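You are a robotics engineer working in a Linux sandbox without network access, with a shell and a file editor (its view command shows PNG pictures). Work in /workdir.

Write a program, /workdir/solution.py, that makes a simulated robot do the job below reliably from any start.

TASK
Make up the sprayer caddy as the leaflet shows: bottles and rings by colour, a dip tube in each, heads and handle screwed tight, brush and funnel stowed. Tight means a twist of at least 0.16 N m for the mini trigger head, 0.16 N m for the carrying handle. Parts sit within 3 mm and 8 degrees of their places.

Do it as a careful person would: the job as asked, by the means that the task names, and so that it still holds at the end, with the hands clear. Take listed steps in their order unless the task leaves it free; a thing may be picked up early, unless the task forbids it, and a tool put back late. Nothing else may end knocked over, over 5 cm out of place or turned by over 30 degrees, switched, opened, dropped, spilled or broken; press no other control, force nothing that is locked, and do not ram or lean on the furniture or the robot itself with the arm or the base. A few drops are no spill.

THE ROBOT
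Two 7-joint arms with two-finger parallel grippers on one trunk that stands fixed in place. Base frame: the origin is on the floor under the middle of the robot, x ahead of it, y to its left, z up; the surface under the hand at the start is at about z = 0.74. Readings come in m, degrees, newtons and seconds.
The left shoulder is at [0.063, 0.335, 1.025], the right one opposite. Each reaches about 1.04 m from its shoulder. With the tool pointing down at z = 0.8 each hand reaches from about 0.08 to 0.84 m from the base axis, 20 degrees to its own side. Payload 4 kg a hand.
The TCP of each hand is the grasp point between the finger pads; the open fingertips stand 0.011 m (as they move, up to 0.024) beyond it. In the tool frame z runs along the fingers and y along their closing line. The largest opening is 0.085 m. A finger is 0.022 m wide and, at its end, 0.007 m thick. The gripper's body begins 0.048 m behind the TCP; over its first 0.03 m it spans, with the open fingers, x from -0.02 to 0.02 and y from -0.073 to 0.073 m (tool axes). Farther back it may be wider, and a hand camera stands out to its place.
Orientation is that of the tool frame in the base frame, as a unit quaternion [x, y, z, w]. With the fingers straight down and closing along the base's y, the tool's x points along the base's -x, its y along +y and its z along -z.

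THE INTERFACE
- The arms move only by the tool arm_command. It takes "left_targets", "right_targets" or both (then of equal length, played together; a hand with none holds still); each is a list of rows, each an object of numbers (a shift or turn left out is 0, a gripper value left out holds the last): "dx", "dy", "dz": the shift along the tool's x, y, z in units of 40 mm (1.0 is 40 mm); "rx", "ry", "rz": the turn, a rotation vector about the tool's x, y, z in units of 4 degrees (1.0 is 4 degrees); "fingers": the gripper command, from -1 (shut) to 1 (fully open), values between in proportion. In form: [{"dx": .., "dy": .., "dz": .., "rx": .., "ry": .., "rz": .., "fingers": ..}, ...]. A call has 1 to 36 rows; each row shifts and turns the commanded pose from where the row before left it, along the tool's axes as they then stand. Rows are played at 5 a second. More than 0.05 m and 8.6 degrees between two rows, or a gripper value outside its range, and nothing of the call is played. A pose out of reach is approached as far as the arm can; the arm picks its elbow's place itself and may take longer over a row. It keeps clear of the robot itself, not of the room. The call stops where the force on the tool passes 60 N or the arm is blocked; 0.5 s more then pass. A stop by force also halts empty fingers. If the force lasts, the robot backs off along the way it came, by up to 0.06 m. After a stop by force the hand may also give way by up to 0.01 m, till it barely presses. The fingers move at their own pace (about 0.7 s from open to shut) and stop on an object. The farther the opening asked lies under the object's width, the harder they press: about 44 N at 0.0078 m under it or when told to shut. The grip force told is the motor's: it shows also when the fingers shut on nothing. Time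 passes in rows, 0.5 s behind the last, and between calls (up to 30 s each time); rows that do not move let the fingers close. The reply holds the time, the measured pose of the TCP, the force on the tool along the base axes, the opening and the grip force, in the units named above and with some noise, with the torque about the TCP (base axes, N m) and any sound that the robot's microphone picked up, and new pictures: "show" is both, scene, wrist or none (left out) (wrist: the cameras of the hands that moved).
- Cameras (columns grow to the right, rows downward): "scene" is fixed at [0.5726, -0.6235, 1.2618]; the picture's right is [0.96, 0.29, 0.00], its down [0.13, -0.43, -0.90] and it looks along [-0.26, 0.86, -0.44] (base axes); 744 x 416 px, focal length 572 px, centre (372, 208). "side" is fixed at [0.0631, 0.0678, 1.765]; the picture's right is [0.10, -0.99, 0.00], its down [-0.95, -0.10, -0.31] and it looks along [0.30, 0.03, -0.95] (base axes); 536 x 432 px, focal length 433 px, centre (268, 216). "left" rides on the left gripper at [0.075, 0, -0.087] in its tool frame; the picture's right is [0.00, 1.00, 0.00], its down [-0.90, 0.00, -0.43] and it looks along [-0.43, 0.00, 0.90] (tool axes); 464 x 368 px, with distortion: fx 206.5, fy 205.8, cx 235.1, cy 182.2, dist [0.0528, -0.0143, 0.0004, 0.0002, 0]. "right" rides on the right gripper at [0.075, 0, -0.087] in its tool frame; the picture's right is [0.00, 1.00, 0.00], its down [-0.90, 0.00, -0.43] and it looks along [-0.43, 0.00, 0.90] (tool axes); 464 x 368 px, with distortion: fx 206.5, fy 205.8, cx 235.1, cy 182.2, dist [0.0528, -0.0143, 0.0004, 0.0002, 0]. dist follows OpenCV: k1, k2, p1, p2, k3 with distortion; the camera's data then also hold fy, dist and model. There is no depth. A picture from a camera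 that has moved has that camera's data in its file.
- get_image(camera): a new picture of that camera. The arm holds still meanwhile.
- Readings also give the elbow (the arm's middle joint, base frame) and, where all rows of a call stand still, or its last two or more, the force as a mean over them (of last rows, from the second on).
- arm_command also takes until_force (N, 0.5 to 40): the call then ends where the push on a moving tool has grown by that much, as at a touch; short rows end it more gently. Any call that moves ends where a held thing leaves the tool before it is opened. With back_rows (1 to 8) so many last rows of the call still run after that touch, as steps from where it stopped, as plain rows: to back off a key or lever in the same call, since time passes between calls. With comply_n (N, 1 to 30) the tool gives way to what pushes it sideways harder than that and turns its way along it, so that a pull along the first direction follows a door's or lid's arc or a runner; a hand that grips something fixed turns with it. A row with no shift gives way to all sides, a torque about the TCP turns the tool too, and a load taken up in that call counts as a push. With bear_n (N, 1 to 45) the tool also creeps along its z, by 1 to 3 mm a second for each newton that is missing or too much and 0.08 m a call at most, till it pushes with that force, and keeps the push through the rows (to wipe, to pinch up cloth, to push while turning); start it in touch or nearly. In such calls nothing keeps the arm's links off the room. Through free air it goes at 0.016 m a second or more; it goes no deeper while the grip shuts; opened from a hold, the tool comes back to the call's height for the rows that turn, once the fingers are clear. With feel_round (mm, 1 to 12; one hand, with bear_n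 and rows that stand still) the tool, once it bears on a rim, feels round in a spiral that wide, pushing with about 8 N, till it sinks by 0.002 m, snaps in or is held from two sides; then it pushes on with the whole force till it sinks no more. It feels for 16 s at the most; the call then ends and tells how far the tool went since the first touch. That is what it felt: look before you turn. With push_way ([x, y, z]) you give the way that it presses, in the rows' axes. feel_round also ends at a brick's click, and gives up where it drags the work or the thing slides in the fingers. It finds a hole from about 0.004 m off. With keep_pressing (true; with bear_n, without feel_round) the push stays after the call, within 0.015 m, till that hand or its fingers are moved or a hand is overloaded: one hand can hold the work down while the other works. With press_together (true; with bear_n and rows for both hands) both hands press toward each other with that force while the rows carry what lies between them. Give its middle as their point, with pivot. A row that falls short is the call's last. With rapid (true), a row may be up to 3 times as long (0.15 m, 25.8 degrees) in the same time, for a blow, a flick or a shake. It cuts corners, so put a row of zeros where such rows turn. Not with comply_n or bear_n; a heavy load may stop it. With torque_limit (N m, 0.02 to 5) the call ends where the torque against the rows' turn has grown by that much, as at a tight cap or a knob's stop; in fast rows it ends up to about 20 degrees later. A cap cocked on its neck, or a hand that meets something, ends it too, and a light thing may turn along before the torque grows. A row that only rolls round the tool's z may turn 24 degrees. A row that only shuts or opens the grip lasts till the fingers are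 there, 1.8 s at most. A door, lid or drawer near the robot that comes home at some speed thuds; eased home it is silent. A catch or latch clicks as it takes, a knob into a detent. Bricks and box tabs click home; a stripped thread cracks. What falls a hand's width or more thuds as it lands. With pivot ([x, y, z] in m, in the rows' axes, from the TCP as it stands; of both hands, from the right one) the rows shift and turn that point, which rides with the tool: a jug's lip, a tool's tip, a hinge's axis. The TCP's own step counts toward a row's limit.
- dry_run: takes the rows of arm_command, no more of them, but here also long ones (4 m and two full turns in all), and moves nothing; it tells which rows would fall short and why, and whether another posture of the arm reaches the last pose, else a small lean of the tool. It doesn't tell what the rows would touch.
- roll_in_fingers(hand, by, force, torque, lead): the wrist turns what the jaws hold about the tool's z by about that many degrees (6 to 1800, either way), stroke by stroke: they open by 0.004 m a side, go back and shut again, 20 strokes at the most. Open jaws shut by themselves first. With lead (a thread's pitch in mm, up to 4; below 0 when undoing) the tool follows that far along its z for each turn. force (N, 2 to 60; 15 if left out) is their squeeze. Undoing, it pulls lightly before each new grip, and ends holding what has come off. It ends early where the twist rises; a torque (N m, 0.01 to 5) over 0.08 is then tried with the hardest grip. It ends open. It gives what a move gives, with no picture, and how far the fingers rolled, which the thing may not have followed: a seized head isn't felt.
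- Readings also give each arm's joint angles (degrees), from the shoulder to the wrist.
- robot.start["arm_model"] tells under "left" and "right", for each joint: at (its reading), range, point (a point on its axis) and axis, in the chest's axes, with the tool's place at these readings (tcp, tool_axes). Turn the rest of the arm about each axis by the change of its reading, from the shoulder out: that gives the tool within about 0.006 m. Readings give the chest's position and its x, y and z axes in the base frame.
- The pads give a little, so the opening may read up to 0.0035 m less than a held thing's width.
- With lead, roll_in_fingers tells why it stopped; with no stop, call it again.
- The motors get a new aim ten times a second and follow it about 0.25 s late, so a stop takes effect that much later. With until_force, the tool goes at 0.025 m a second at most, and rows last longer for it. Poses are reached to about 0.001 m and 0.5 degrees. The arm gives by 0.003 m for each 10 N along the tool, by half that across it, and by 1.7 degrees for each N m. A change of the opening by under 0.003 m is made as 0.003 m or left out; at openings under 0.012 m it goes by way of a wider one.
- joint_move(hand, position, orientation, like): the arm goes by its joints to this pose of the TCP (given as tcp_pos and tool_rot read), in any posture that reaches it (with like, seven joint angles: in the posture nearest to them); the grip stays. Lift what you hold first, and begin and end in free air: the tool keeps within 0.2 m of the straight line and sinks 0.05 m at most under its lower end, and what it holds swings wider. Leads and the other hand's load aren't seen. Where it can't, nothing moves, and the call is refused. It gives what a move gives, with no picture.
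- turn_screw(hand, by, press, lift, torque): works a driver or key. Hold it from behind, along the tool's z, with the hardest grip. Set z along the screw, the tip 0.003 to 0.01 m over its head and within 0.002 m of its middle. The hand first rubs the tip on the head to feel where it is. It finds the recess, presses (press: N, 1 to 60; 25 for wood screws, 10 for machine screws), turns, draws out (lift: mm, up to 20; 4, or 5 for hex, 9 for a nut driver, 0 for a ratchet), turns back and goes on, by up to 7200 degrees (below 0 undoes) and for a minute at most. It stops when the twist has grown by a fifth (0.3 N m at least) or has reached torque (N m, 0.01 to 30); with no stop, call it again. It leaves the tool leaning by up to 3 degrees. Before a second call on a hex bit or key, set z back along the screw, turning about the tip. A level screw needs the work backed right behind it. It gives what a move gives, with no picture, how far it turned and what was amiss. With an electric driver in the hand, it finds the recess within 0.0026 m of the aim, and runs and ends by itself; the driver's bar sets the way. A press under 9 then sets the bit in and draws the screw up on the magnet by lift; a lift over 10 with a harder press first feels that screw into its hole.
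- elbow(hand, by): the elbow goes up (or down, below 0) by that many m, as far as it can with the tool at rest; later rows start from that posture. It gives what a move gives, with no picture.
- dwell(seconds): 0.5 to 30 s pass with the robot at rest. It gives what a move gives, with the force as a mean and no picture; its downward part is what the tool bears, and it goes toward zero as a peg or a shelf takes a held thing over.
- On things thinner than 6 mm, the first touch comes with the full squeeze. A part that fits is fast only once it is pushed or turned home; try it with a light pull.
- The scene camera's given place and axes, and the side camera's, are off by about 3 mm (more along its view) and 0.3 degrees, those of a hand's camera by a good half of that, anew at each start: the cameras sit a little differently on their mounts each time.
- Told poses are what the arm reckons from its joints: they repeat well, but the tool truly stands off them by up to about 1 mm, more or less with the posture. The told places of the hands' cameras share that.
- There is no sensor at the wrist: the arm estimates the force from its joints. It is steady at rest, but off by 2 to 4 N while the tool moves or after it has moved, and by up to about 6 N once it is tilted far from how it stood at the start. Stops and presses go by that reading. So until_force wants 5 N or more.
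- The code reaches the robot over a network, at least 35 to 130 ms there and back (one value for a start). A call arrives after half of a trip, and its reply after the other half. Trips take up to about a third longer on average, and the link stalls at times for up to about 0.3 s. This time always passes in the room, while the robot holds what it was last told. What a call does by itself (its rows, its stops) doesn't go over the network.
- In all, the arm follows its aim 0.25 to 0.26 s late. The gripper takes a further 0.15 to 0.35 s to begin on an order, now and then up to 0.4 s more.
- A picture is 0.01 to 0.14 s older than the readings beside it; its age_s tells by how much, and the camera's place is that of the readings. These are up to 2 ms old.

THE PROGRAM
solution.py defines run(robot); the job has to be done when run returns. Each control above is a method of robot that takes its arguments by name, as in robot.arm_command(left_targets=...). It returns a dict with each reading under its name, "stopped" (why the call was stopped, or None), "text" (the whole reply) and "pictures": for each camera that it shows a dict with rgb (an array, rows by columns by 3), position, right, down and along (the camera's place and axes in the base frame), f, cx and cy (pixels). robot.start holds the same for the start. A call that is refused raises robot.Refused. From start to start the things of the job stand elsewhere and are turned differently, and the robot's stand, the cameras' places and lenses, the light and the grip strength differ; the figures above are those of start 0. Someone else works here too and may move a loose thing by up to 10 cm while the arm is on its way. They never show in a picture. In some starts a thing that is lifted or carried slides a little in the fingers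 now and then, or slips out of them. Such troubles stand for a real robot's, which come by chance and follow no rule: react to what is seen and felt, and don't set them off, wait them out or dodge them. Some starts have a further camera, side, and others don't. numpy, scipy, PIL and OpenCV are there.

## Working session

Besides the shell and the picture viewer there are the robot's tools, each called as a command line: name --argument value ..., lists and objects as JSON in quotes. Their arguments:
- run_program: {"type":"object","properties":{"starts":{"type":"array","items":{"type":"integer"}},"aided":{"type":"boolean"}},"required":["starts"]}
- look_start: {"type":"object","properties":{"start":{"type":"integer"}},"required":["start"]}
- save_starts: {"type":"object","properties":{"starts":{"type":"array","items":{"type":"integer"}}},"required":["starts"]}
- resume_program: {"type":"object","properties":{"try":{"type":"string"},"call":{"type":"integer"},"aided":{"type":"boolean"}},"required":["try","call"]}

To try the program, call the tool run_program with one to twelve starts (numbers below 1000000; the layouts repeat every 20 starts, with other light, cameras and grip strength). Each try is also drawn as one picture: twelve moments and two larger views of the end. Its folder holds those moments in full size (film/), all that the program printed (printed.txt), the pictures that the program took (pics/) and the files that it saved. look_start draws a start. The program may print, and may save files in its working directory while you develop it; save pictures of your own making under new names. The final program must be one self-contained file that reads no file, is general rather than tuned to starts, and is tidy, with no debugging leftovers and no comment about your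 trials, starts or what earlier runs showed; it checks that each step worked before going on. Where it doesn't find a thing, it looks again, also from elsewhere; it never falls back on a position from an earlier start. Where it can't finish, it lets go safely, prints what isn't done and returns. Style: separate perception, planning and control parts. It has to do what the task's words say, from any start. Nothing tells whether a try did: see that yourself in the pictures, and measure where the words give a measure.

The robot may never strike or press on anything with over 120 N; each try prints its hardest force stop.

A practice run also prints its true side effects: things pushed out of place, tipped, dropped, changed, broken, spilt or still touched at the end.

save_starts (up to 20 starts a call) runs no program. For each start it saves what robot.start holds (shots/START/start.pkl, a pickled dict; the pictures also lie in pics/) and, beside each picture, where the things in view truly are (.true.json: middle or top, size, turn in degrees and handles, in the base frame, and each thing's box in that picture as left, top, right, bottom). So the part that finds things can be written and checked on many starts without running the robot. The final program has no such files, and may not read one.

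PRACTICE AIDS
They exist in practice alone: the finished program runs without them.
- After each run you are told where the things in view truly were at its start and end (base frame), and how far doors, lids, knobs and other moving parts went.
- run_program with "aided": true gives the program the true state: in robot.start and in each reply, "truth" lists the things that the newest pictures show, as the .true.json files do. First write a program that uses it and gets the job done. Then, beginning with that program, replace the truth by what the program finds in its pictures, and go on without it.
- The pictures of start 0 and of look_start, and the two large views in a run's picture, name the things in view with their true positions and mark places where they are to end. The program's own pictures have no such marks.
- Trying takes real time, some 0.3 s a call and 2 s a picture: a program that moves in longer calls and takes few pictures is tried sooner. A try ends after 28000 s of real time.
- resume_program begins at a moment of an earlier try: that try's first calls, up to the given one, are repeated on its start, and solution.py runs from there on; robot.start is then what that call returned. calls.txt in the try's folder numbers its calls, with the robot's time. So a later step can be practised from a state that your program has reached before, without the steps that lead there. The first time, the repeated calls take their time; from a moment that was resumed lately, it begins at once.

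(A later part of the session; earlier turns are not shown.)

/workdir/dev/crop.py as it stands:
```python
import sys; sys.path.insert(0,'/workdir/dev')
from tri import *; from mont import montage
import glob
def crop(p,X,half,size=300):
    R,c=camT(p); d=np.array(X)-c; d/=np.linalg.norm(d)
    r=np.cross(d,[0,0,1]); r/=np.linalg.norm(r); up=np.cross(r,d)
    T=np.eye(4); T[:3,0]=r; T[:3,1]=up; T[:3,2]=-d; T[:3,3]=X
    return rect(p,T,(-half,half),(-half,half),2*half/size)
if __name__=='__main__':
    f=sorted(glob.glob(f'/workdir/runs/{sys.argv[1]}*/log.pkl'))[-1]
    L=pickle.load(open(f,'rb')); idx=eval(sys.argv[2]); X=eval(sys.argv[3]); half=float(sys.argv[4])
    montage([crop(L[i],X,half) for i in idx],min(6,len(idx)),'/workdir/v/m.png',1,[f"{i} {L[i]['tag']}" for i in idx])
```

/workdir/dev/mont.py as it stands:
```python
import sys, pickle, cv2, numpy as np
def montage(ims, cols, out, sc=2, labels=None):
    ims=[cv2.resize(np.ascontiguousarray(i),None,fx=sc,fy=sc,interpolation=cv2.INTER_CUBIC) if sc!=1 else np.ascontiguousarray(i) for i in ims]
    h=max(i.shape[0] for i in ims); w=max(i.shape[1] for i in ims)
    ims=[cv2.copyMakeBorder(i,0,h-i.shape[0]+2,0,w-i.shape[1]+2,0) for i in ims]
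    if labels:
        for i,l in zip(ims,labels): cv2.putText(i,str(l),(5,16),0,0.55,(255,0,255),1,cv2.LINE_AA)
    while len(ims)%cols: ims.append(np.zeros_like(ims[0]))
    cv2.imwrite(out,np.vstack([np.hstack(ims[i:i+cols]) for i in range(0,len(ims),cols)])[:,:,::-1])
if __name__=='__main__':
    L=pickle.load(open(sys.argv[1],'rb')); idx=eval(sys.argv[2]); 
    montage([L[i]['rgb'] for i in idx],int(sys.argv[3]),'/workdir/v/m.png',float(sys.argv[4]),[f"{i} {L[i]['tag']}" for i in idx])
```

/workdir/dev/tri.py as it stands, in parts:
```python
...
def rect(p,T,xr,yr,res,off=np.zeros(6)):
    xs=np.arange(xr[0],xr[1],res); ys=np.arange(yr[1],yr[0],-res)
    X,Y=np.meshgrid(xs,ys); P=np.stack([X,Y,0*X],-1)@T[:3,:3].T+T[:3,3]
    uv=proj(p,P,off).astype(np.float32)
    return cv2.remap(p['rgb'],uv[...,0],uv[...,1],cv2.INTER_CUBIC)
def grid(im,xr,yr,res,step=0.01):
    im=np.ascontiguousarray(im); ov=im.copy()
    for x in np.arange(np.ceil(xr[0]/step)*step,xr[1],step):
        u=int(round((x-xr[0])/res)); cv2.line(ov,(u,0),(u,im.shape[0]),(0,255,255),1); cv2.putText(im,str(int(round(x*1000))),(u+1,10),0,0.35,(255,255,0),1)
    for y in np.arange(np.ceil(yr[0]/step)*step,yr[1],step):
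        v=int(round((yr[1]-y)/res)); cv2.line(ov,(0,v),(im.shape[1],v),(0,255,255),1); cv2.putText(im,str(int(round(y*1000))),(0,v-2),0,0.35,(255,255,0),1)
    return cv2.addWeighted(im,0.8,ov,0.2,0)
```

run_program --starts '[0,1,2,3,4,5,6,7,8,9]' --aided true

```text
start 0: the program ran to its end; ended at 51 s after 44 calls; force stops 0; side effects: none; picture: runs/016_start0/film.png
truly, at the start (base frame, m): sprayer caddy middle [0.434, 0.188, 0.765], turned -93.0 degrees; blue square bottle middle [0.281, 0.458, 0.79], turned 3.0 degrees; blue neck ring middle [0.299, 0.25, 0.744], turned 65.0 degrees; dip tube middle [0.505, -0.152, 0.799], turned 85.0 degrees; red square bottle middle [0.335, 0.344, 0.79], turned -74.0 degrees; red neck ring middle [0.246, 0.369, 0.744], turned 121.0 degrees; dip tube middle [0.469, -0.149, 0.799], turned 85.0 degrees; yellow square bottle middle [0.456, 0.36, 0.79], turned -153.0 degrees; yellow neck ring middle [0.251, 0.103, 0.744], turned 88.0 degrees; dip tube middle [0.433, -0.146, 0.799], turned 85.0 degrees; green square bottle middle [0.358, 0.409, 0.79], turned 90.0 degrees; green neck ring middle [0.249, 0.161, 0.744], turned 91.0 degrees; dip tube middle [0.397, -0.143, 0.799], turned 85.0 degrees; neck brush middle [0.357, -0.14, 0.798], turned 85.0 degrees; mini funnel middle [0.307, -0.136, 0.78], turned 85.0 degrees; mini trigger head middle [0.484, 0.002, 0.758], turned 165.0 degrees
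truly, at the end (base frame, m): sprayer caddy middle [0.434, 0.188, 0.765], turned -93.0 degrees; blue square bottle middle [0.281, 0.458, 0.79], turned 3.0 degrees; blue neck ring middle [0.299, 0.25, 0.744], turned 65.0 degrees; dip tube middle [0.505, -0.152, 0.799], turned 85.0 degrees; red square bottle middle [0.335, 0.344, 0.79], turned -74.0 degrees; red neck ring middle [0.246, 0.369, 0.744], turned 121.0 degrees; dip tube middle [0.469, -0.149, 0.799], turned 85.0 degrees; yellow square bottle middle [0.456, 0.36, 0.79], turned -153.0 degrees; yellow neck ring middle [0.251, 0.103, 0.744], turned 88.0 degrees; dip tube middle [0.433, -0.146, 0.799], turned 85.0 degrees; green square bottle middle [0.358, 0.409, 0.79], turned 90.0 degrees; green neck ring middle [0.249, 0.161, 0.744], turned 91.0 degrees; dip tube middle [0.397, -0.143, 0.799], turned 85.0 degrees; neck brush middle [0.357, -0.14, 0.798], turned 85.0 degrees; mini funnel middle [0.307, -0.136, 0.78], turned 85.0 degrees; mini trigger head middle [0.484, 0.002, 0.758], turned 165.0 degrees

start 1: the program ran to its end; ended at 54 s after 44 calls; force stops 0; side effects: none; picture: runs/016_start1/film.png
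truly, at the start (base frame, m): sprayer caddy middle [0.535, 0.205, 0.765], turned -66.0 degrees; blue square bottle middle [0.407, 0.527, 0.79], turned -144.0 degrees; blue neck ring middle [0.362, 0.214, 0.744], turned 90.0 degrees; dip tube middle [0.595, -0.113, 0.799], turned 91.0 degrees; red square bottle middle [0.412, 0.404, 0.79], turned -36.0 degrees; red neck ring middle [0.322, 0.347, 0.744], turned 127.0 degrees; dip tube middle [0.559, -0.113, 0.799], turned 91.0 degrees; yellow square bottle middle [0.551, 0.377, 0.79], turned -96.0 degrees; yellow neck ring middle [0.379, 0.137, 0.744], turned 1.0 degrees; dip tube middle [0.523, -0.114, 0.799], turned 91.0 degrees; green square bottle middle [0.53, 0.461, 0.79], turned 33.0 degrees; green neck ring middle [0.34, 0.286, 0.744], turned -32.0 degrees; dip tube middle [0.487, -0.114, 0.799], turned 91.0 degrees; neck brush middle [0.447, -0.115, 0.798], turned 91.0 degrees; mini funnel middle [0.397, -0.115, 0.78], turned 91.0 degrees; mini trigger head middle [0.536, -0.004, 0.753], turned -53.0 degrees
truly, at the end (base frame, m): sprayer caddy middle [0.535, 0.205, 0.765], turned -66.0 degrees; blue square bottle middle [0.407, 0.527, 0.79], turned -144.0 degrees; blue neck ring middle [0.362, 0.214, 0.744], turned 90.0 degrees; dip tube middle [0.595, -0.113, 0.799], turned 91.0 degrees; red square bottle middle [0.412, 0.404, 0.79], turned -36.0 degrees; red neck ring middle [0.322, 0.347, 0.744], turned 127.0 degrees; dip tube middle [0.559, -0.113, 0.799], turned 91.0 degrees; yellow square bottle middle [0.551, 0.377, 0.79], turned -96.0 degrees; yellow neck ring middle [0.379, 0.137, 0.744], turned 1.0 degrees; dip tube middle [0.523, -0.114, 0.799], turned 91.0 degrees; green square bottle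 middle [0.53, 0.461, 0.79], turned 33.0 degrees; green neck ring middle [0.34, 0.286, 0.744], turned -32.0 degrees; dip tube middle [0.487, -0.114, 0.799], turned 91.0 degrees; neck brush middle [0.447, -0.115, 0.798], turned 91.0 degrees; mini funnel middle [0.397, -0.115, 0.78], turned 91.0 degrees; mini trigger head middle [0.536, -0.004, 0.753], turned -53.0 degrees

start 2: the program ran to its end; ended at 53 s after 44 calls; force stops 0; side effects: none; picture: runs/016_start2/film.png
truly, at the start (base frame, m): sprayer caddy middle [0.566, 0.142, 0.765], turned -79.0 degrees; blue square bottle middle [0.4, 0.456, 0.79], turned 164.0 degrees; blue neck ring middle [0.391, 0.126, 0.744], turned -143.0 degrees; dip tube middle [0.631, -0.158, 0.799], turned 88.0 degrees; red square bottle middle [0.41, 0.189, 0.79], turned 13.0 degrees; red neck ring middle [0.368, 0.352, 0.744], turned 9.0 degrees; dip tube middle [0.595, -0.156, 0.799], turned 88.0 degrees; yellow square bottle middle [0.507, 0.294, 0.79], turned -71.0 degrees; yellow neck ring middle [0.34, 0.062, 0.744], turned -150.0 degrees; dip tube middle [0.559, -0.155, 0.799], turned 88.0 degrees; green square bottle middle [0.491, 0.405, 0.79], turned 136.0 degrees; green neck ring middle [0.34, 0.19, 0.744], turned -21.0 degrees; dip tube middle [0.523, -0.154, 0.799], turned 88.0 degrees; neck brush middle [0.483, -0.153, 0.798], turned 88.0 degrees; mini funnel middle [0.395, -0.143, 0.772], turned -2.0 degrees; mini trigger head middle [0.62, -0.037, 0.761], turned -113.0 degrees
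truly, at the end (base frame, m): sprayer caddy middle [0.566, 0.142, 0.765], turned -79.0 degrees; blue square bottle middle [0.4, 0.456, 0.79], turned 164.0 degrees; blue neck ring middle [0.391, 0.126, 0.744], turned -143.0 degrees; dip tube middle [0.631, -0.158, 0.799], turned 88.0 degrees; red square bottle middle [0.41, 0.189, 0.79], turned 13.0 degrees; red neck ring middle [0.368, 0.352, 0.744], turned 9.0 degrees; dip tube middle [0.595, -0.156, 0.799], turned 88.0 degrees; yellow square bottle middle [0.507, 0.294, 0.79], turned -71.0 degrees; yellow neck ring middle [0.34, 0.062, 0.744], turned -150.0 degrees; dip tube middle [0.559, -0.155, 0.799], turned 88.0 degrees; green square bottle middle [0.491, 0.405, 0.79], turned 136.0 degrees; green neck ring middle [0.34, 0.19, 0.744], turned -21.0 degrees; dip tube middle [0.523, -0.154, 0.799], turned 88.0 degrees; neck brush middle [0.483, -0.153, 0.798], turned 88.0 degrees; mini funnel middle [0.395, -0.143, 0.772], turned -2.0 degrees; mini trigger head middle [0.62, -0.037, 0.761], turned -113.0 degrees

start 3: the program ran to its end; ended at 53 s after 44 calls; force stops 0; side effects: none; picture: runs/016_start3/film.png
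truly, at the start (base frame, m): sprayer caddy middle [0.525, 0.15, 0.765], turned -90.0 degrees; blue square bottle middle [0.379, 0.448, 0.79], turned -163.0 degrees; blue neck ring middle [0.334, 0.164, 0.744], turned -132.0 degrees; dip tube middle [0.597, -0.115, 0.799], turned 93.0 degrees; red square bottle middle [0.432, 0.345, 0.79], turned -41.0 degrees; red neck ring middle [0.364, 0.309, 0.744], turned -98.0 degrees; dip tube middle [0.561, -0.117, 0.799], turned 93.0 degrees; yellow square bottle middle [0.577, 0.319, 0.79], turned 59.0 degrees; yellow neck ring middle [0.319, 0.101, 0.744], turned 50.0 degrees; dip tube middle [0.525, -0.118, 0.799], turned 93.0 degrees; green square bottle middle [0.527, 0.403, 0.79], turned 39.0 degrees; green neck ring middle [0.421, 0.277, 0.744], turned -74.0 degrees; dip tube middle [0.489, -0.12, 0.799], turned 93.0 degrees; neck brush middle [0.449, -0.122, 0.798], turned 93.0 degrees; mini funnel middle [0.368, -0.1, 0.774], turned 167.0 degrees; mini trigger head middle [0.65, -0.02, 0.752], turned 47.0 degrees
truly, at the end (base frame, m): sprayer caddy middle [0.525, 0.15, 0.765], turned -90.0 degrees; blue square bottle middle [0.379, 0.448, 0.79], turned -163.0 degrees; blue neck ring middle [0.334, 0.164, 0.744], turned -132.0 degrees; dip tube middle [0.597, -0.115, 0.799], turned 93.0 degrees; red square bottle middle [0.432, 0.345, 0.79], turned -41.0 degrees; red neck ring middle [0.364, 0.309, 0.744], turned -98.0 degrees; dip tube middle [0.561, -0.117, 0.799], turned 93.0 degrees; yellow square bottle middle [0.577, 0.319, 0.79], turned 59.0 degrees; yellow neck ring middle [0.319, 0.101, 0.744], turned 50.0 degrees; dip tube middle [0.525, -0.118, 0.799], turned 93.0 degrees; green square bottle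 middle [0.527, 0.403, 0.79], turned 39.0 degrees; green neck ring middle [0.421, 0.277, 0.744], turned -74.0 degrees; dip tube middle [0.489, -0.12, 0.799], turned 93.0 degrees; neck brush middle [0.449, -0.122, 0.798], turned 93.0 degrees; mini funnel middle [0.368, -0.1, 0.774], turned 167.0 degrees; mini trigger head middle [0.65, -0.02, 0.752], turned 47.0 degrees

start 4: the program ran to its end; ended at 51 s after 44 calls; force stops 0; side effects: none; picture: runs/016_start4/film.png
truly, at the start (base frame, m): sprayer caddy middle [0.552, 0.173, 0.765], turned 89.0 degrees; blue square bottle middle [0.425, 0.491, 0.79], turned -106.0 degrees; blue neck ring middle [0.316, 0.135, 0.744], turned -168.0 degrees; dip tube middle [0.66, -0.09, 0.799], turned 93.0 degrees; red square bottle middle [0.357, 0.236, 0.79], turned -179.0 degrees; red neck ring middle [0.331, 0.348, 0.744], turned -17.0 degrees; dip tube middle [0.624, -0.092, 0.799], turned 93.0 degrees; yellow square bottle middle [0.551, 0.315, 0.79], turned -62.0 degrees; yellow neck ring middle [0.418, 0.087, 0.744], turned -91.0 degrees; dip tube middle [0.588, -0.094, 0.799], turned 93.0 degrees; green square bottle middle [0.435, 0.305, 0.79], turned 164.0 degrees; green neck ring middle [0.399, 0.395, 0.744], turned 67.0 degrees; dip tube middle [0.552, -0.096, 0.799], turned 93.0 degrees; neck brush middle [0.512, -0.099, 0.798], turned 93.0 degrees; mini funnel middle [0.462, -0.102, 0.78], turned 93.0 degrees; mini trigger head middle [0.649, 0.021, 0.752], turned 86.0 degrees
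truly, at the end (base frame, m): sprayer caddy middle [0.552, 0.173, 0.765], turned 89.0 degrees; blue square bottle middle [0.425, 0.491, 0.79], turned -106.0 degrees; blue neck ring middle [0.316, 0.135, 0.744], turned -168.0 degrees; dip tube middle [0.66, -0.09, 0.799], turned 93.0 degrees; red square bottle middle [0.357, 0.236, 0.79], turned -179.0 degrees; red neck ring middle [0.331, 0.348, 0.744], turned -17.0 degrees; dip tube middle [0.624, -0.092, 0.799], turned 93.0 degrees; yellow square bottle middle [0.551, 0.315, 0.79], turned -62.0 degrees; yellow neck ring middle [0.418, 0.087, 0.744], turned -91.0 degrees; dip tube middle [0.588, -0.094, 0.799], turned 93.0 degrees; green square bottle middle [0.435, 0.305, 0.79], turned 164.0 degrees; green neck ring middle [0.399, 0.395, 0.744], turned 67.0 degrees; dip tube middle [0.552, -0.096, 0.799], turned 93.0 degrees; neck brush middle [0.512, -0.099, 0.798], turned 93.0 degrees; mini funnel middle [0.462, -0.102, 0.78], turned 93.0 degrees; mini trigger head middle [0.649, 0.021, 0.752], turned 86.0 degrees

start 5: the program ran to its end; ended at 51 s after 44 calls; force stops 0; side effects: none; picture: runs/016_start5/film.png
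truly, at the start (base frame, m): sprayer caddy middle [0.538, 0.087, 0.765], turned -91.0 degrees; blue square bottle middle [0.454, 0.432, 0.79], turned 125.0 degrees; blue neck ring middle [0.41, 0.159, 0.744], turned 76.0 degrees; dip tube middle [0.61, -0.195, 0.799], turned 90.0 degrees; red square bottle middle [0.433, 0.268, 0.79], turned -62.0 degrees; red neck ring middle [0.483, 0.335, 0.744], turned 93.0 degrees; dip tube middle [0.574, -0.195, 0.799], turned 90.0 degrees; yellow square bottle middle [0.51, 0.224, 0.79], turned -113.0 degrees; yellow neck ring middle [0.393, 0.078, 0.744], turned 62.0 degrees; dip tube middle [0.538, -0.195, 0.799], turned 90.0 degrees; green square bottle middle [0.534, 0.404, 0.79], turned -50.0 degrees; green neck ring middle [0.337, 0.228, 0.744], turned 165.0 degrees; dip tube middle [0.502, -0.195, 0.799], turned 90.0 degrees; neck brush middle [0.462, -0.195, 0.798], turned 90.0 degrees; mini funnel middle [0.358, -0.232, 0.772], turned 94.0 degrees; mini trigger head middle [0.63, -0.101, 0.752], turned -171.0 degrees
truly, at the end (base frame, m): sprayer caddy middle [0.538, 0.087, 0.765], turned -91.0 degrees; blue square bottle middle [0.454, 0.432, 0.79], turned 125.0 degrees; blue neck ring middle [0.41, 0.159, 0.744], turned 76.0 degrees; dip tube middle [0.61, -0.195, 0.799], turned 90.0 degrees; red square bottle middle [0.433, 0.268, 0.79], turned -62.0 degrees; red neck ring middle [0.483, 0.335, 0.744], turned 93.0 degrees; dip tube middle [0.574, -0.195, 0.799], turned 90.0 degrees; yellow square bottle middle [0.51, 0.224, 0.79], turned -113.0 degrees; yellow neck ring middle [0.393, 0.078, 0.744], turned 62.0 degrees; dip tube middle [0.538, -0.195, 0.799], turned 90.0 degrees; green square bottle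 middle [0.534, 0.404, 0.79], turned -50.0 degrees; green neck ring middle [0.337, 0.228, 0.744], turned 165.0 degrees; dip tube middle [0.502, -0.195, 0.799], turned 90.0 degrees; neck brush middle [0.462, -0.195, 0.798], turned 90.0 degrees; mini funnel middle [0.358, -0.232, 0.772], turned 94.0 degrees; mini trigger head middle [0.63, -0.101, 0.752], turned -171.0 degrees

start 6: the program ran to its end; ended at 49 s after 44 calls; force stops 0; side effects: none; picture: runs/016_start6/film.png
truly, at the start (base frame, m): sprayer caddy middle [0.475, 0.1, 0.765], turned -90.0 degrees; blue square bottle middle [0.33, 0.39, 0.79], turned 85.0 degrees; blue neck ring middle [0.268, 0.126, 0.744], turned -78.0 degrees; dip tube middle [0.57, -0.202, 0.799], turned 89.0 degrees; red square bottle middle [0.408, 0.299, 0.79], turned 140.0 degrees; red neck ring middle [0.272, 0.291, 0.744], turned -74.0 degrees; dip tube middle [0.534, -0.202, 0.799], turned 89.0 degrees; yellow square bottle middle [0.516, 0.235, 0.79], turned 120.0 degrees; yellow neck ring middle [0.34, 0.113, 0.744], turned 106.0 degrees; dip tube middle [0.498, -0.201, 0.799], turned 89.0 degrees; green square bottle middle [0.442, 0.396, 0.79], turned 36.0 degrees; green neck ring middle [0.333, 0.236, 0.744], turned 101.0 degrees; dip tube middle [0.462, -0.2, 0.799], turned 89.0 degrees; neck brush middle [0.422, -0.2, 0.798], turned 89.0 degrees; mini funnel middle [0.357, -0.154, 0.772], turned 11.0 degrees; mini trigger head middle [0.502, -0.031, 0.756], turned 161.0 degrees
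truly, at the end (base frame, m): sprayer caddy middle [0.475, 0.1, 0.765], turned -90.0 degrees; blue square bottle middle [0.33, 0.39, 0.79], turned 85.0 degrees; blue neck ring middle [0.268, 0.126, 0.744], turned -78.0 degrees; dip tube middle [0.57, -0.202, 0.799], turned 89.0 degrees; red square bottle middle [0.408, 0.299, 0.79], turned 140.0 degrees; red neck ring middle [0.272, 0.291, 0.744], turned -74.0 degrees; dip tube middle [0.534, -0.202, 0.799], turned 89.0 degrees; yellow square bottle middle [0.516, 0.235, 0.79], turned 120.0 degrees; yellow neck ring middle [0.34, 0.113, 0.744], turned 106.0 degrees; dip tube middle [0.498, -0.201, 0.799], turned 89.0 degrees; green square bottle middle [0.442, 0.396, 0.79], turned 36.0 degrees; green neck ring middle [0.333, 0.236, 0.744], turned 101.0 degrees; dip tube middle [0.462, -0.2, 0.799], turned 89.0 degrees; neck brush middle [0.422, -0.2, 0.798], turned 89.0 degrees; mini funnel middle [0.357, -0.154, 0.772], turned 11.0 degrees; mini trigger head middle [0.502, -0.031, 0.756], turned 161.0 degrees

start 7: the program ran to its end; ended at 53 s after 44 calls; force stops 0; side effects: none; picture: runs/016_start7/film.png
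truly, at the start (base frame, m): sprayer caddy middle [0.565, 0.143, 0.765], turned -110.0 degrees; blue square bottle middle [0.471, 0.411, 0.79], turned -144.0 degrees; blue neck ring middle [0.349, 0.148, 0.744], turned -94.0 degrees; dip tube middle [0.584, -0.208, 0.799], turned 89.0 degrees; red square bottle middle [0.425, 0.311, 0.79], turned 88.0 degrees; red neck ring middle [0.382, 0.232, 0.744], turned 4.0 degrees; dip tube middle [0.548, -0.208, 0.799], turned 89.0 degrees; yellow square bottle middle [0.506, 0.307, 0.79], turned 34.0 degrees; yellow neck ring middle [0.399, 0.059, 0.744], turned 34.0 degrees; dip tube middle [0.512, -0.207, 0.799], turned 89.0 degrees; green square bottle middle [0.542, 0.434, 0.79], turned 17.0 degrees; green neck ring middle [0.407, 0.126, 0.744], turned 169.0 degrees; dip tube middle [0.476, -0.207, 0.799], turned 89.0 degrees; neck brush middle [0.436, -0.207, 0.798], turned 89.0 degrees; mini funnel middle [0.389, -0.163, 0.772], turned -103.0 degrees; mini trigger head middle [0.63, -0.028, 0.756], turned 180.0 degrees
truly, at the end (base frame, m): sprayer caddy middle [0.565, 0.143, 0.765], turned -110.0 degrees; blue square bottle middle [0.471, 0.411, 0.79], turned -144.0 degrees; blue neck ring middle [0.349, 0.148, 0.744], turned -94.0 degrees; dip tube middle [0.584, -0.208, 0.799], turned 89.0 degrees; red square bottle middle [0.425, 0.311, 0.79], turned 88.0 degrees; red neck ring middle [0.382, 0.232, 0.744], turned 4.0 degrees; dip tube middle [0.548, -0.208, 0.799], turned 89.0 degrees; yellow square bottle middle [0.506, 0.307, 0.79], turned 34.0 degrees; yellow neck ring middle [0.399, 0.059, 0.744], turned 34.0 degrees; dip tube middle [0.512, -0.207, 0.799], turned 89.0 degrees; green square bottle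 middle [0.542, 0.434, 0.79], turned 17.0 degrees; green neck ring middle [0.407, 0.126, 0.744], turned 169.0 degrees; dip tube middle [0.476, -0.207, 0.799], turned 89.0 degrees; neck brush middle [0.436, -0.207, 0.798], turned 89.0 degrees; mini funnel middle [0.389, -0.163, 0.772], turned -103.0 degrees; mini trigger head middle [0.63, -0.028, 0.756], turned 180.0 degrees

start 8: the program ran to its end; ended at 52 s after 44 calls; force stops 0; side effects: none; picture: runs/016_start8/film.png
truly, at the start (base frame, m): sprayer caddy middle [0.551, 0.098, 0.765], turned -149.0 degrees; blue square bottle middle [0.339, 0.358, 0.79], turned 120.0 degrees; blue neck ring middle [0.37, 0.115, 0.744], turned 108.0 degrees; dip tube middle [0.61, -0.195, 0.799], turned 90.0 degrees; red square bottle middle [0.489, 0.319, 0.79], turned -97.0 degrees; red neck ring middle [0.365, 0.285, 0.744], turned 121.0 degrees; dip tube middle [0.574, -0.195, 0.799], turned 90.0 degrees; yellow square bottle middle [0.496, 0.259, 0.79], turned 92.0 degrees; yellow neck ring middle [0.327, 0.056, 0.744], turned 94.0 degrees; dip tube middle [0.538, -0.195, 0.799], turned 90.0 degrees; green square bottle middle [0.463, 0.411, 0.79], turned 153.0 degrees; green neck ring middle [0.314, 0.21, 0.744], turned -77.0 degrees; dip tube middle [0.502, -0.195, 0.799], turned 90.0 degrees; neck brush middle [0.462, -0.195, 0.798], turned 90.0 degrees; mini funnel middle [0.412, -0.195, 0.78], turned 90.0 degrees; mini trigger head middle [0.666, -0.078, 0.752], turned -114.0 degrees
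truly, at the end (base frame, m): sprayer caddy middle [0.551, 0.098, 0.765], turned -149.0 degrees; blue square bottle middle [0.339, 0.358, 0.79], turned 120.0 degrees; blue neck ring middle [0.37, 0.115, 0.744], turned 108.0 degrees; dip tube middle [0.61, -0.195, 0.799], turned 90.0 degrees; red square bottle middle [0.489, 0.319, 0.79], turned -97.0 degrees; red neck ring middle [0.365, 0.285, 0.744], turned 121.0 degrees; dip tube middle [0.574, -0.195, 0.799], turned 90.0 degrees; yellow square bottle middle [0.496, 0.259, 0.79], turned 92.0 degrees; yellow neck ring middle [0.327, 0.056, 0.744], turned 94.0 degrees; dip tube middle [0.538, -0.195, 0.799], turned 90.0 degrees; green square bottle middle [0.463, 0.411, 0.79], turned 153.0 degrees; green neck ring middle [0.314, 0.21, 0.744], turned -77.0 degrees; dip tube middle [0.502, -0.195, 0.799], turned 90.0 degrees; neck brush middle [0.462, -0.195, 0.798], turned 90.0 degrees; mini funnel middle [0.412, -0.195, 0.78], turned 90.0 degrees; mini trigger head middle [0.666, -0.078, 0.752], turned -114.0 degrees

start 9: the program ran to its end; ended at 49 s after 44 calls; force stops 0; side effects: none; picture: runs/016_start9/film.png
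truly, at the start (base frame, m): sprayer caddy middle [0.475, 0.1, 0.765], turned -90.0 degrees; blue square bottle middle [0.394, 0.321, 0.79], turned 71.0 degrees; blue neck ring middle [0.317, 0.143, 0.744], turned -61.0 degrees; dip tube middle [0.557, -0.211, 0.799], turned 91.0 degrees; red square bottle middle [0.393, 0.24, 0.79], turned 155.0 degrees; red neck ring middle [0.319, 0.327, 0.744], turned 129.0 degrees; dip tube middle [0.521, -0.211, 0.799], turned 91.0 degrees; yellow square bottle middle [0.477, 0.287, 0.79], turned 19.0 degrees; yellow neck ring middle [0.284, -0.005, 0.744], turned -99.0 degrees; dip tube middle [0.485, -0.212, 0.799], turned 91.0 degrees; green square bottle middle [0.358, 0.393, 0.79], turned 10.0 degrees; green neck ring middle [0.232, 0.123, 0.744], turned -33.0 degrees; dip tube middle [0.449, -0.212, 0.799], turned 91.0 degrees; neck brush middle [0.409, -0.213, 0.798], turned 91.0 degrees; mini funnel middle [0.32, -0.186, 0.772], turned -24.0 degrees; mini trigger head middle [0.576, -0.04, 0.752], turned 115.0 degrees
truly, at the end (base frame, m): sprayer caddy middle [0.475, 0.1, 0.765], turned -90.0 degrees; blue square bottle middle [0.394, 0.321, 0.79], turned 71.0 degrees; blue neck ring middle [0.317, 0.143, 0.744], turned -61.0 degrees; dip tube middle [0.557, -0.211, 0.799], turned 91.0 degrees; red square bottle middle [0.393, 0.24, 0.79], turned 155.0 degrees; red neck ring middle [0.319, 0.327, 0.744], turned 129.0 degrees; dip tube middle [0.521, -0.211, 0.799], turned 91.0 degrees; yellow square bottle middle [0.477, 0.287, 0.79], turned 19.0 degrees; yellow neck ring middle [0.284, -0.005, 0.744], turned -99.0 degrees; dip tube middle [0.485, -0.212, 0.799], turned 91.0 degrees; green square bottle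 middle [0.358, 0.393, 0.79], turned 10.0 degrees; green neck ring middle [0.232, 0.123, 0.744], turned -33.0 degrees; dip tube middle [0.449, -0.212, 0.799], turned 91.0 degrees; neck brush middle [0.409, -0.213, 0.798], turned 91.0 degrees; mini funnel middle [0.32, -0.186, 0.772], turned -24.0 degrees; mini trigger head middle [0.576, -0.04, 0.752], turned 115.0 degrees
```

```bash
cd /workdir; cat runs/016_start2/out.txt | cut -c1-150 | head -12; grep -l "STOP\|unreach\|refused\|leant" runs/016*/out.txt; python3 dev/mont.py runs/016_start5/log.pkl "[1,3,5,6,12,13,2,4,9,10,11,16,17,18,19,7]" 4 1
```

```text
right t 5.8 [ 0.3751 -0.2198  1.0194] err [ 0.1  0.2 -0.6] 0.26 F [-1.0, 0.1, 0.5] M [0.08, -0.25, 0.0] w 0.0852 0.1
left t 11.5 [0.3754 0.4199 1.0204] err [ 0.4 -0.1  0.4] 0.16 F [0.2, -2.8, 0.6] M [0.55, -0.1, 0.11] w 0.0852 0.0
[-48.3   7.1 -35.8 105.5   4.3  69.   11.2] 12.4
   | left hand out of reach, approached as far as the arm can: row 1
[ 19.3   5.7   0.3 105.7  -0.1  68.7 -19.1] 13.3
   | right hand out of reach, approached as far as the arm can: row 1
pic 1 left survey
pic 2 right survey
left t 15.4 [0.4904 0.4197 1.0009] err [ 0.4 -0.3  0.9] 0.24 F [0.2, -0.6, 1.2] M [-0.08, -0.01, 0.08] w 0.0852 0.0
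pic 3 left survey
right t 17.3 [ 0.5101 -0.2192  0.9997] err [ 0.1  0.8 -0.3] 0.26 F [-0.1, -1.1, 0.7] M [0.06, -0.1, -0.08] w 0.0852 0.1
pic 4 right survey
runs/016_start2/out.txt
runs/016_start6/out.txt
```

View /workdir/v/m.png

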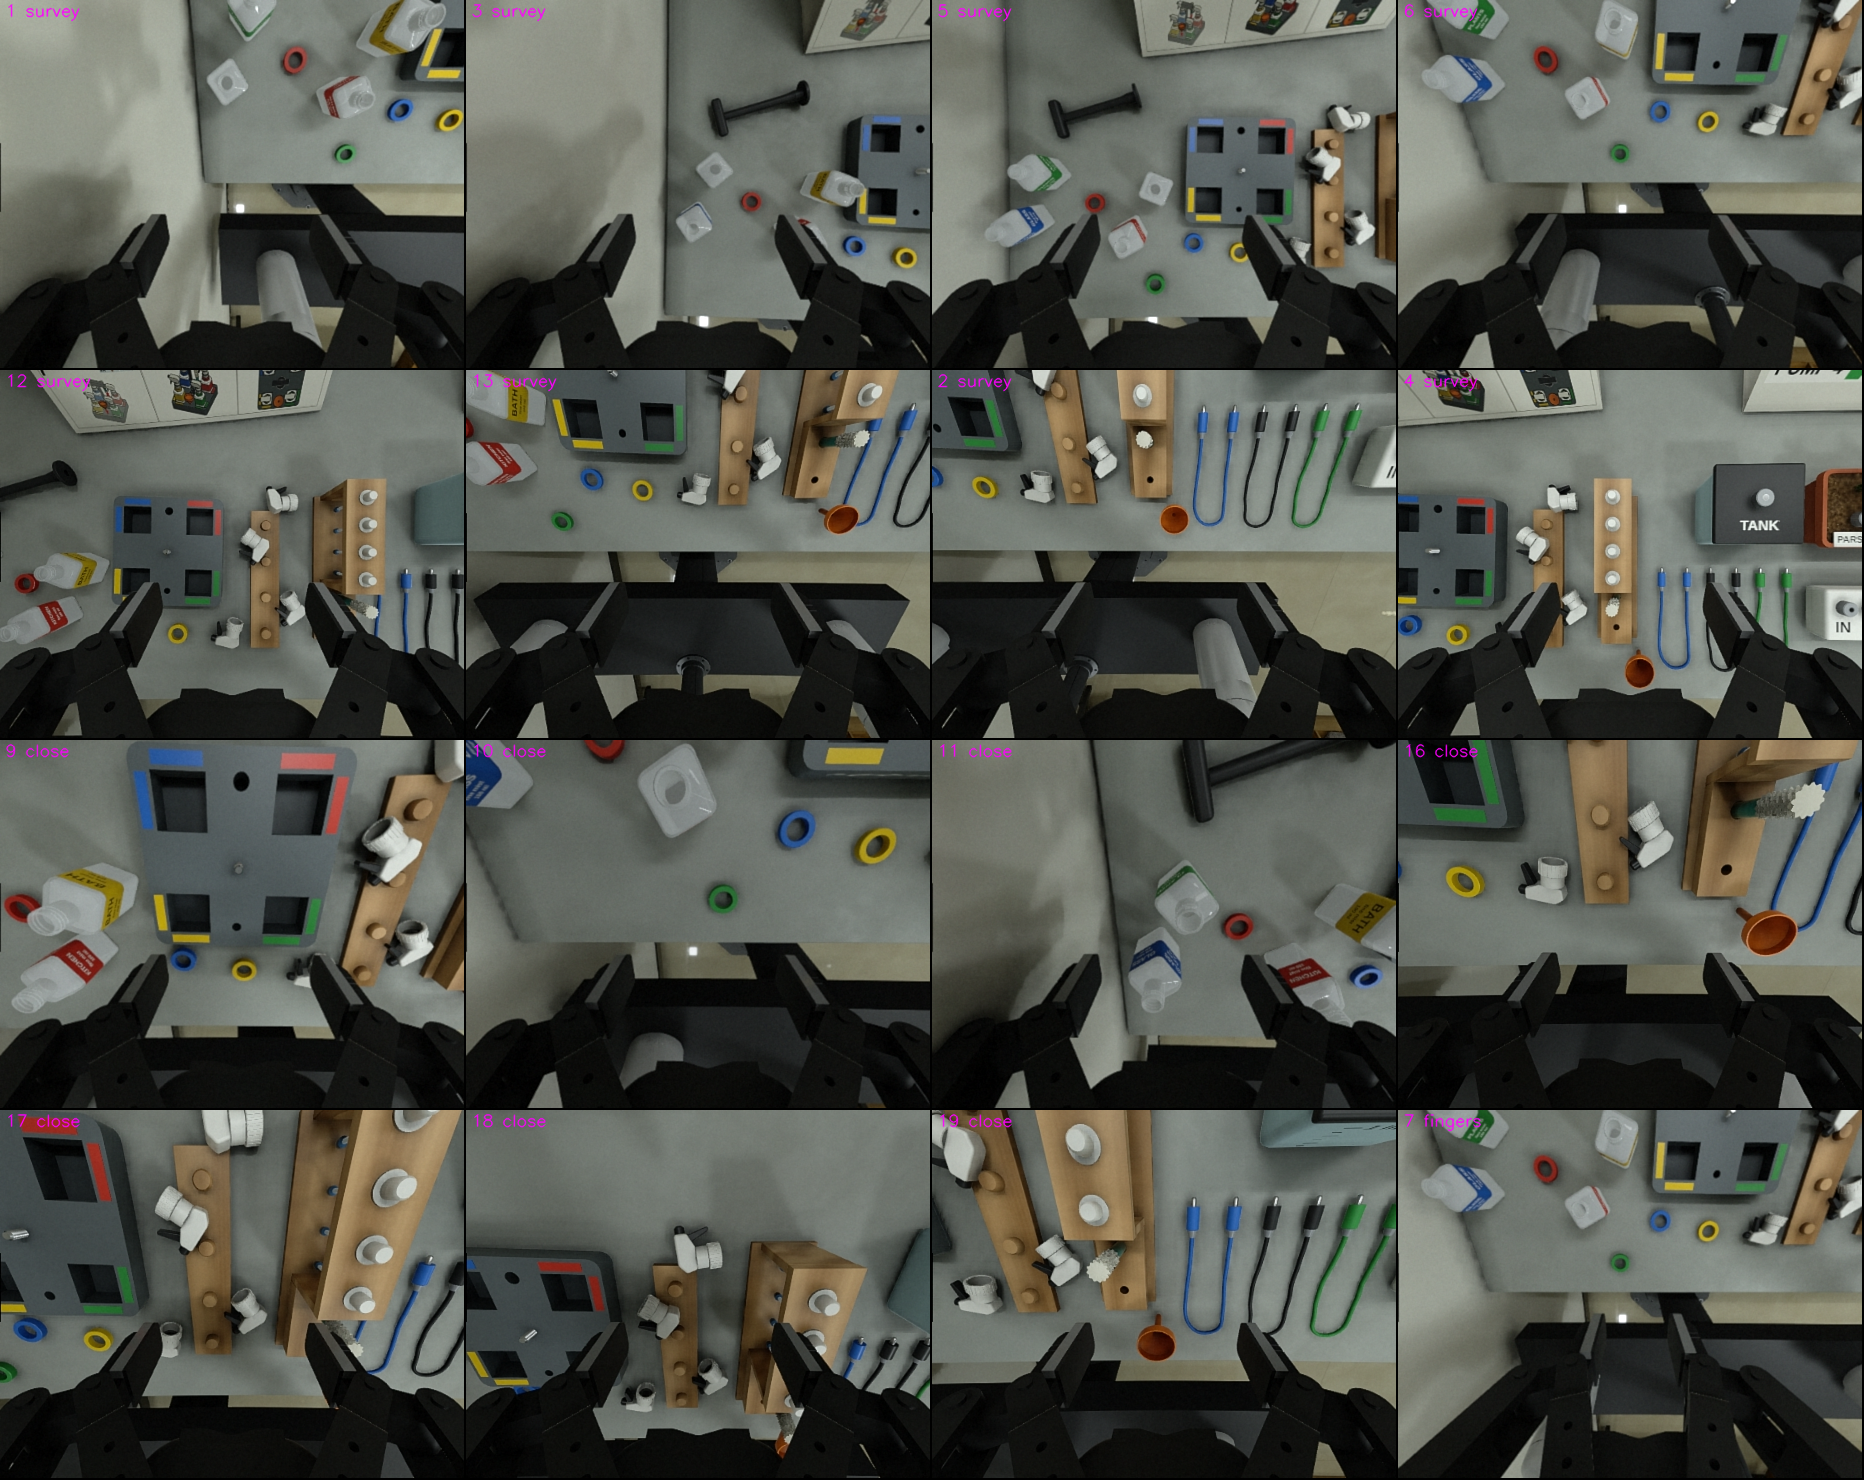

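```bash
cd /workdir; grep "STOP\|unreach\|refused\|leant" runs/016*/out.txt | cut -c1-220; python3 - <<'E'
import sys; sys.path.insert(0,'dev')
from crop import *
ims=[]
for s in range(10):
    L=pickle.load(open(f'runs/016_start{s}/log.pkl','rb'))
    T=np.eye(4); T[2,3]=0.74
    p=[p for p in L if p['tag']=='survey' and p['cam']=='left'][2]
    xr=(0.15,0.85); yr=(0.3,0.7)
    ims.append(grid(rect(p,T,xr,yr,0.002),xr,yr,0.002,0.1))
montage(ims,5,'v/m.png',1)
E
```

```text
runs/016_start2/out.txt:   | the left upper arm leant on something, up to 14 N
runs/016_start2/out.txt:   | the left upper arm leant on something, up to 20 N
runs/016_start6/out.txt:STOP stopped in row 8 (left hand): the arm was blocked (upper arm on something outside); the commanded pose is now the measured one
runs/016_start6/out.txt:   | the left upper arm leant on something, up to 94 N
runs/016_start6/out.txt:   | the left upper arm leant on something, up to 38 N
```

View /workdir/v/m.png

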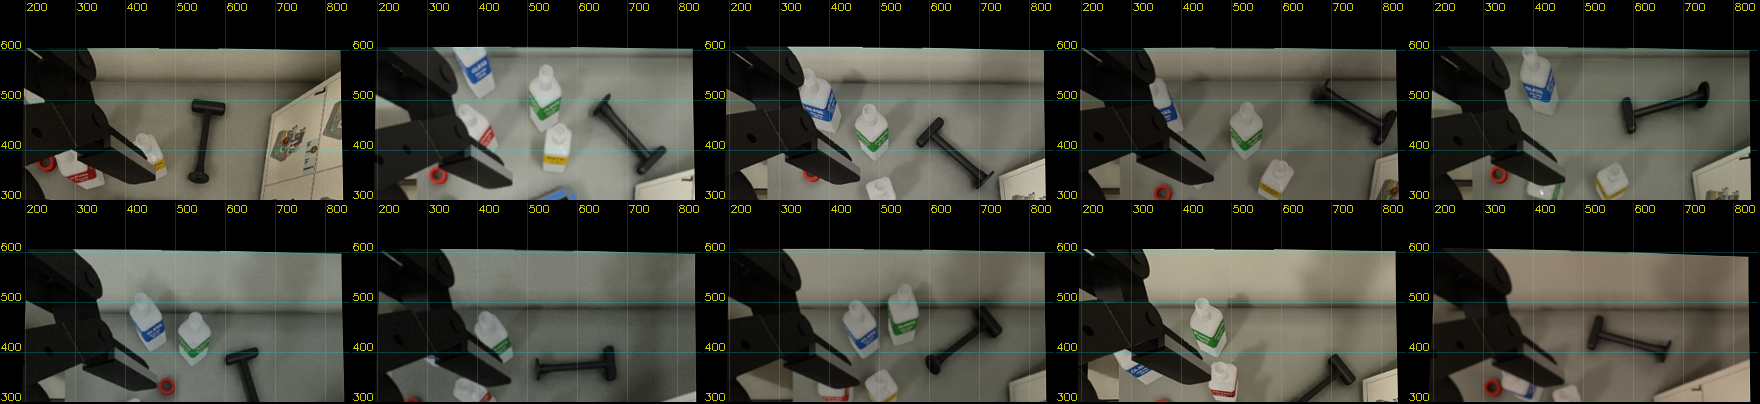

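```bash
cd /workdir; cat > dev/r2.py <<'E'
import sys; sys.path.insert(0,'/workdir/dev')
from tri import *; from mont import montage
L=pickle.load(open('/workdir/runs/016_start5/log.pkl','rb'))
ims=[]
def R(p,z,xr,yr,res=0.0005,step=0.01):
    T=np.eye(4); T[2,3]=z; T[:2,3]=[0.412,-0.195]
    return grid(rect(p,T,xr,yr,res),xr,yr,res,step)
xr=(-0.04,0.24)
ims=[R(L[4],0.8365,xr,(-0.04,0.04)),R(L[17],0.8365,xr,(-0.04,0.04)),R(L[16],0.778,xr,(-0.04,0.04)),R(L[19],0.778,xr,(-0.04,0.04)),R(L[17],0.748,xr,(0.06,0.14)),R(L[12],0.748,xr,(0.06,0.14))]
def S(p,y,xr,zr,res=0.0005):
    T=np.eye(4); T[:3,:3]=[[1,0,0],[0,0,-1],[0,1,0]]; T[:3,3]=[0.412,-0.195+y,0.74]
    return grid(rect(p,T,xr,zr,res),xr,zr,res,0.01)
ims+=[S(L[i],0.017,xr,(-0.01,0.12)) for i in(17,12,16)]
montage(ims,3,'/workdir/v/m.png',1.1)
E
python3 dev/r2.py
```

```text
(no output)
```

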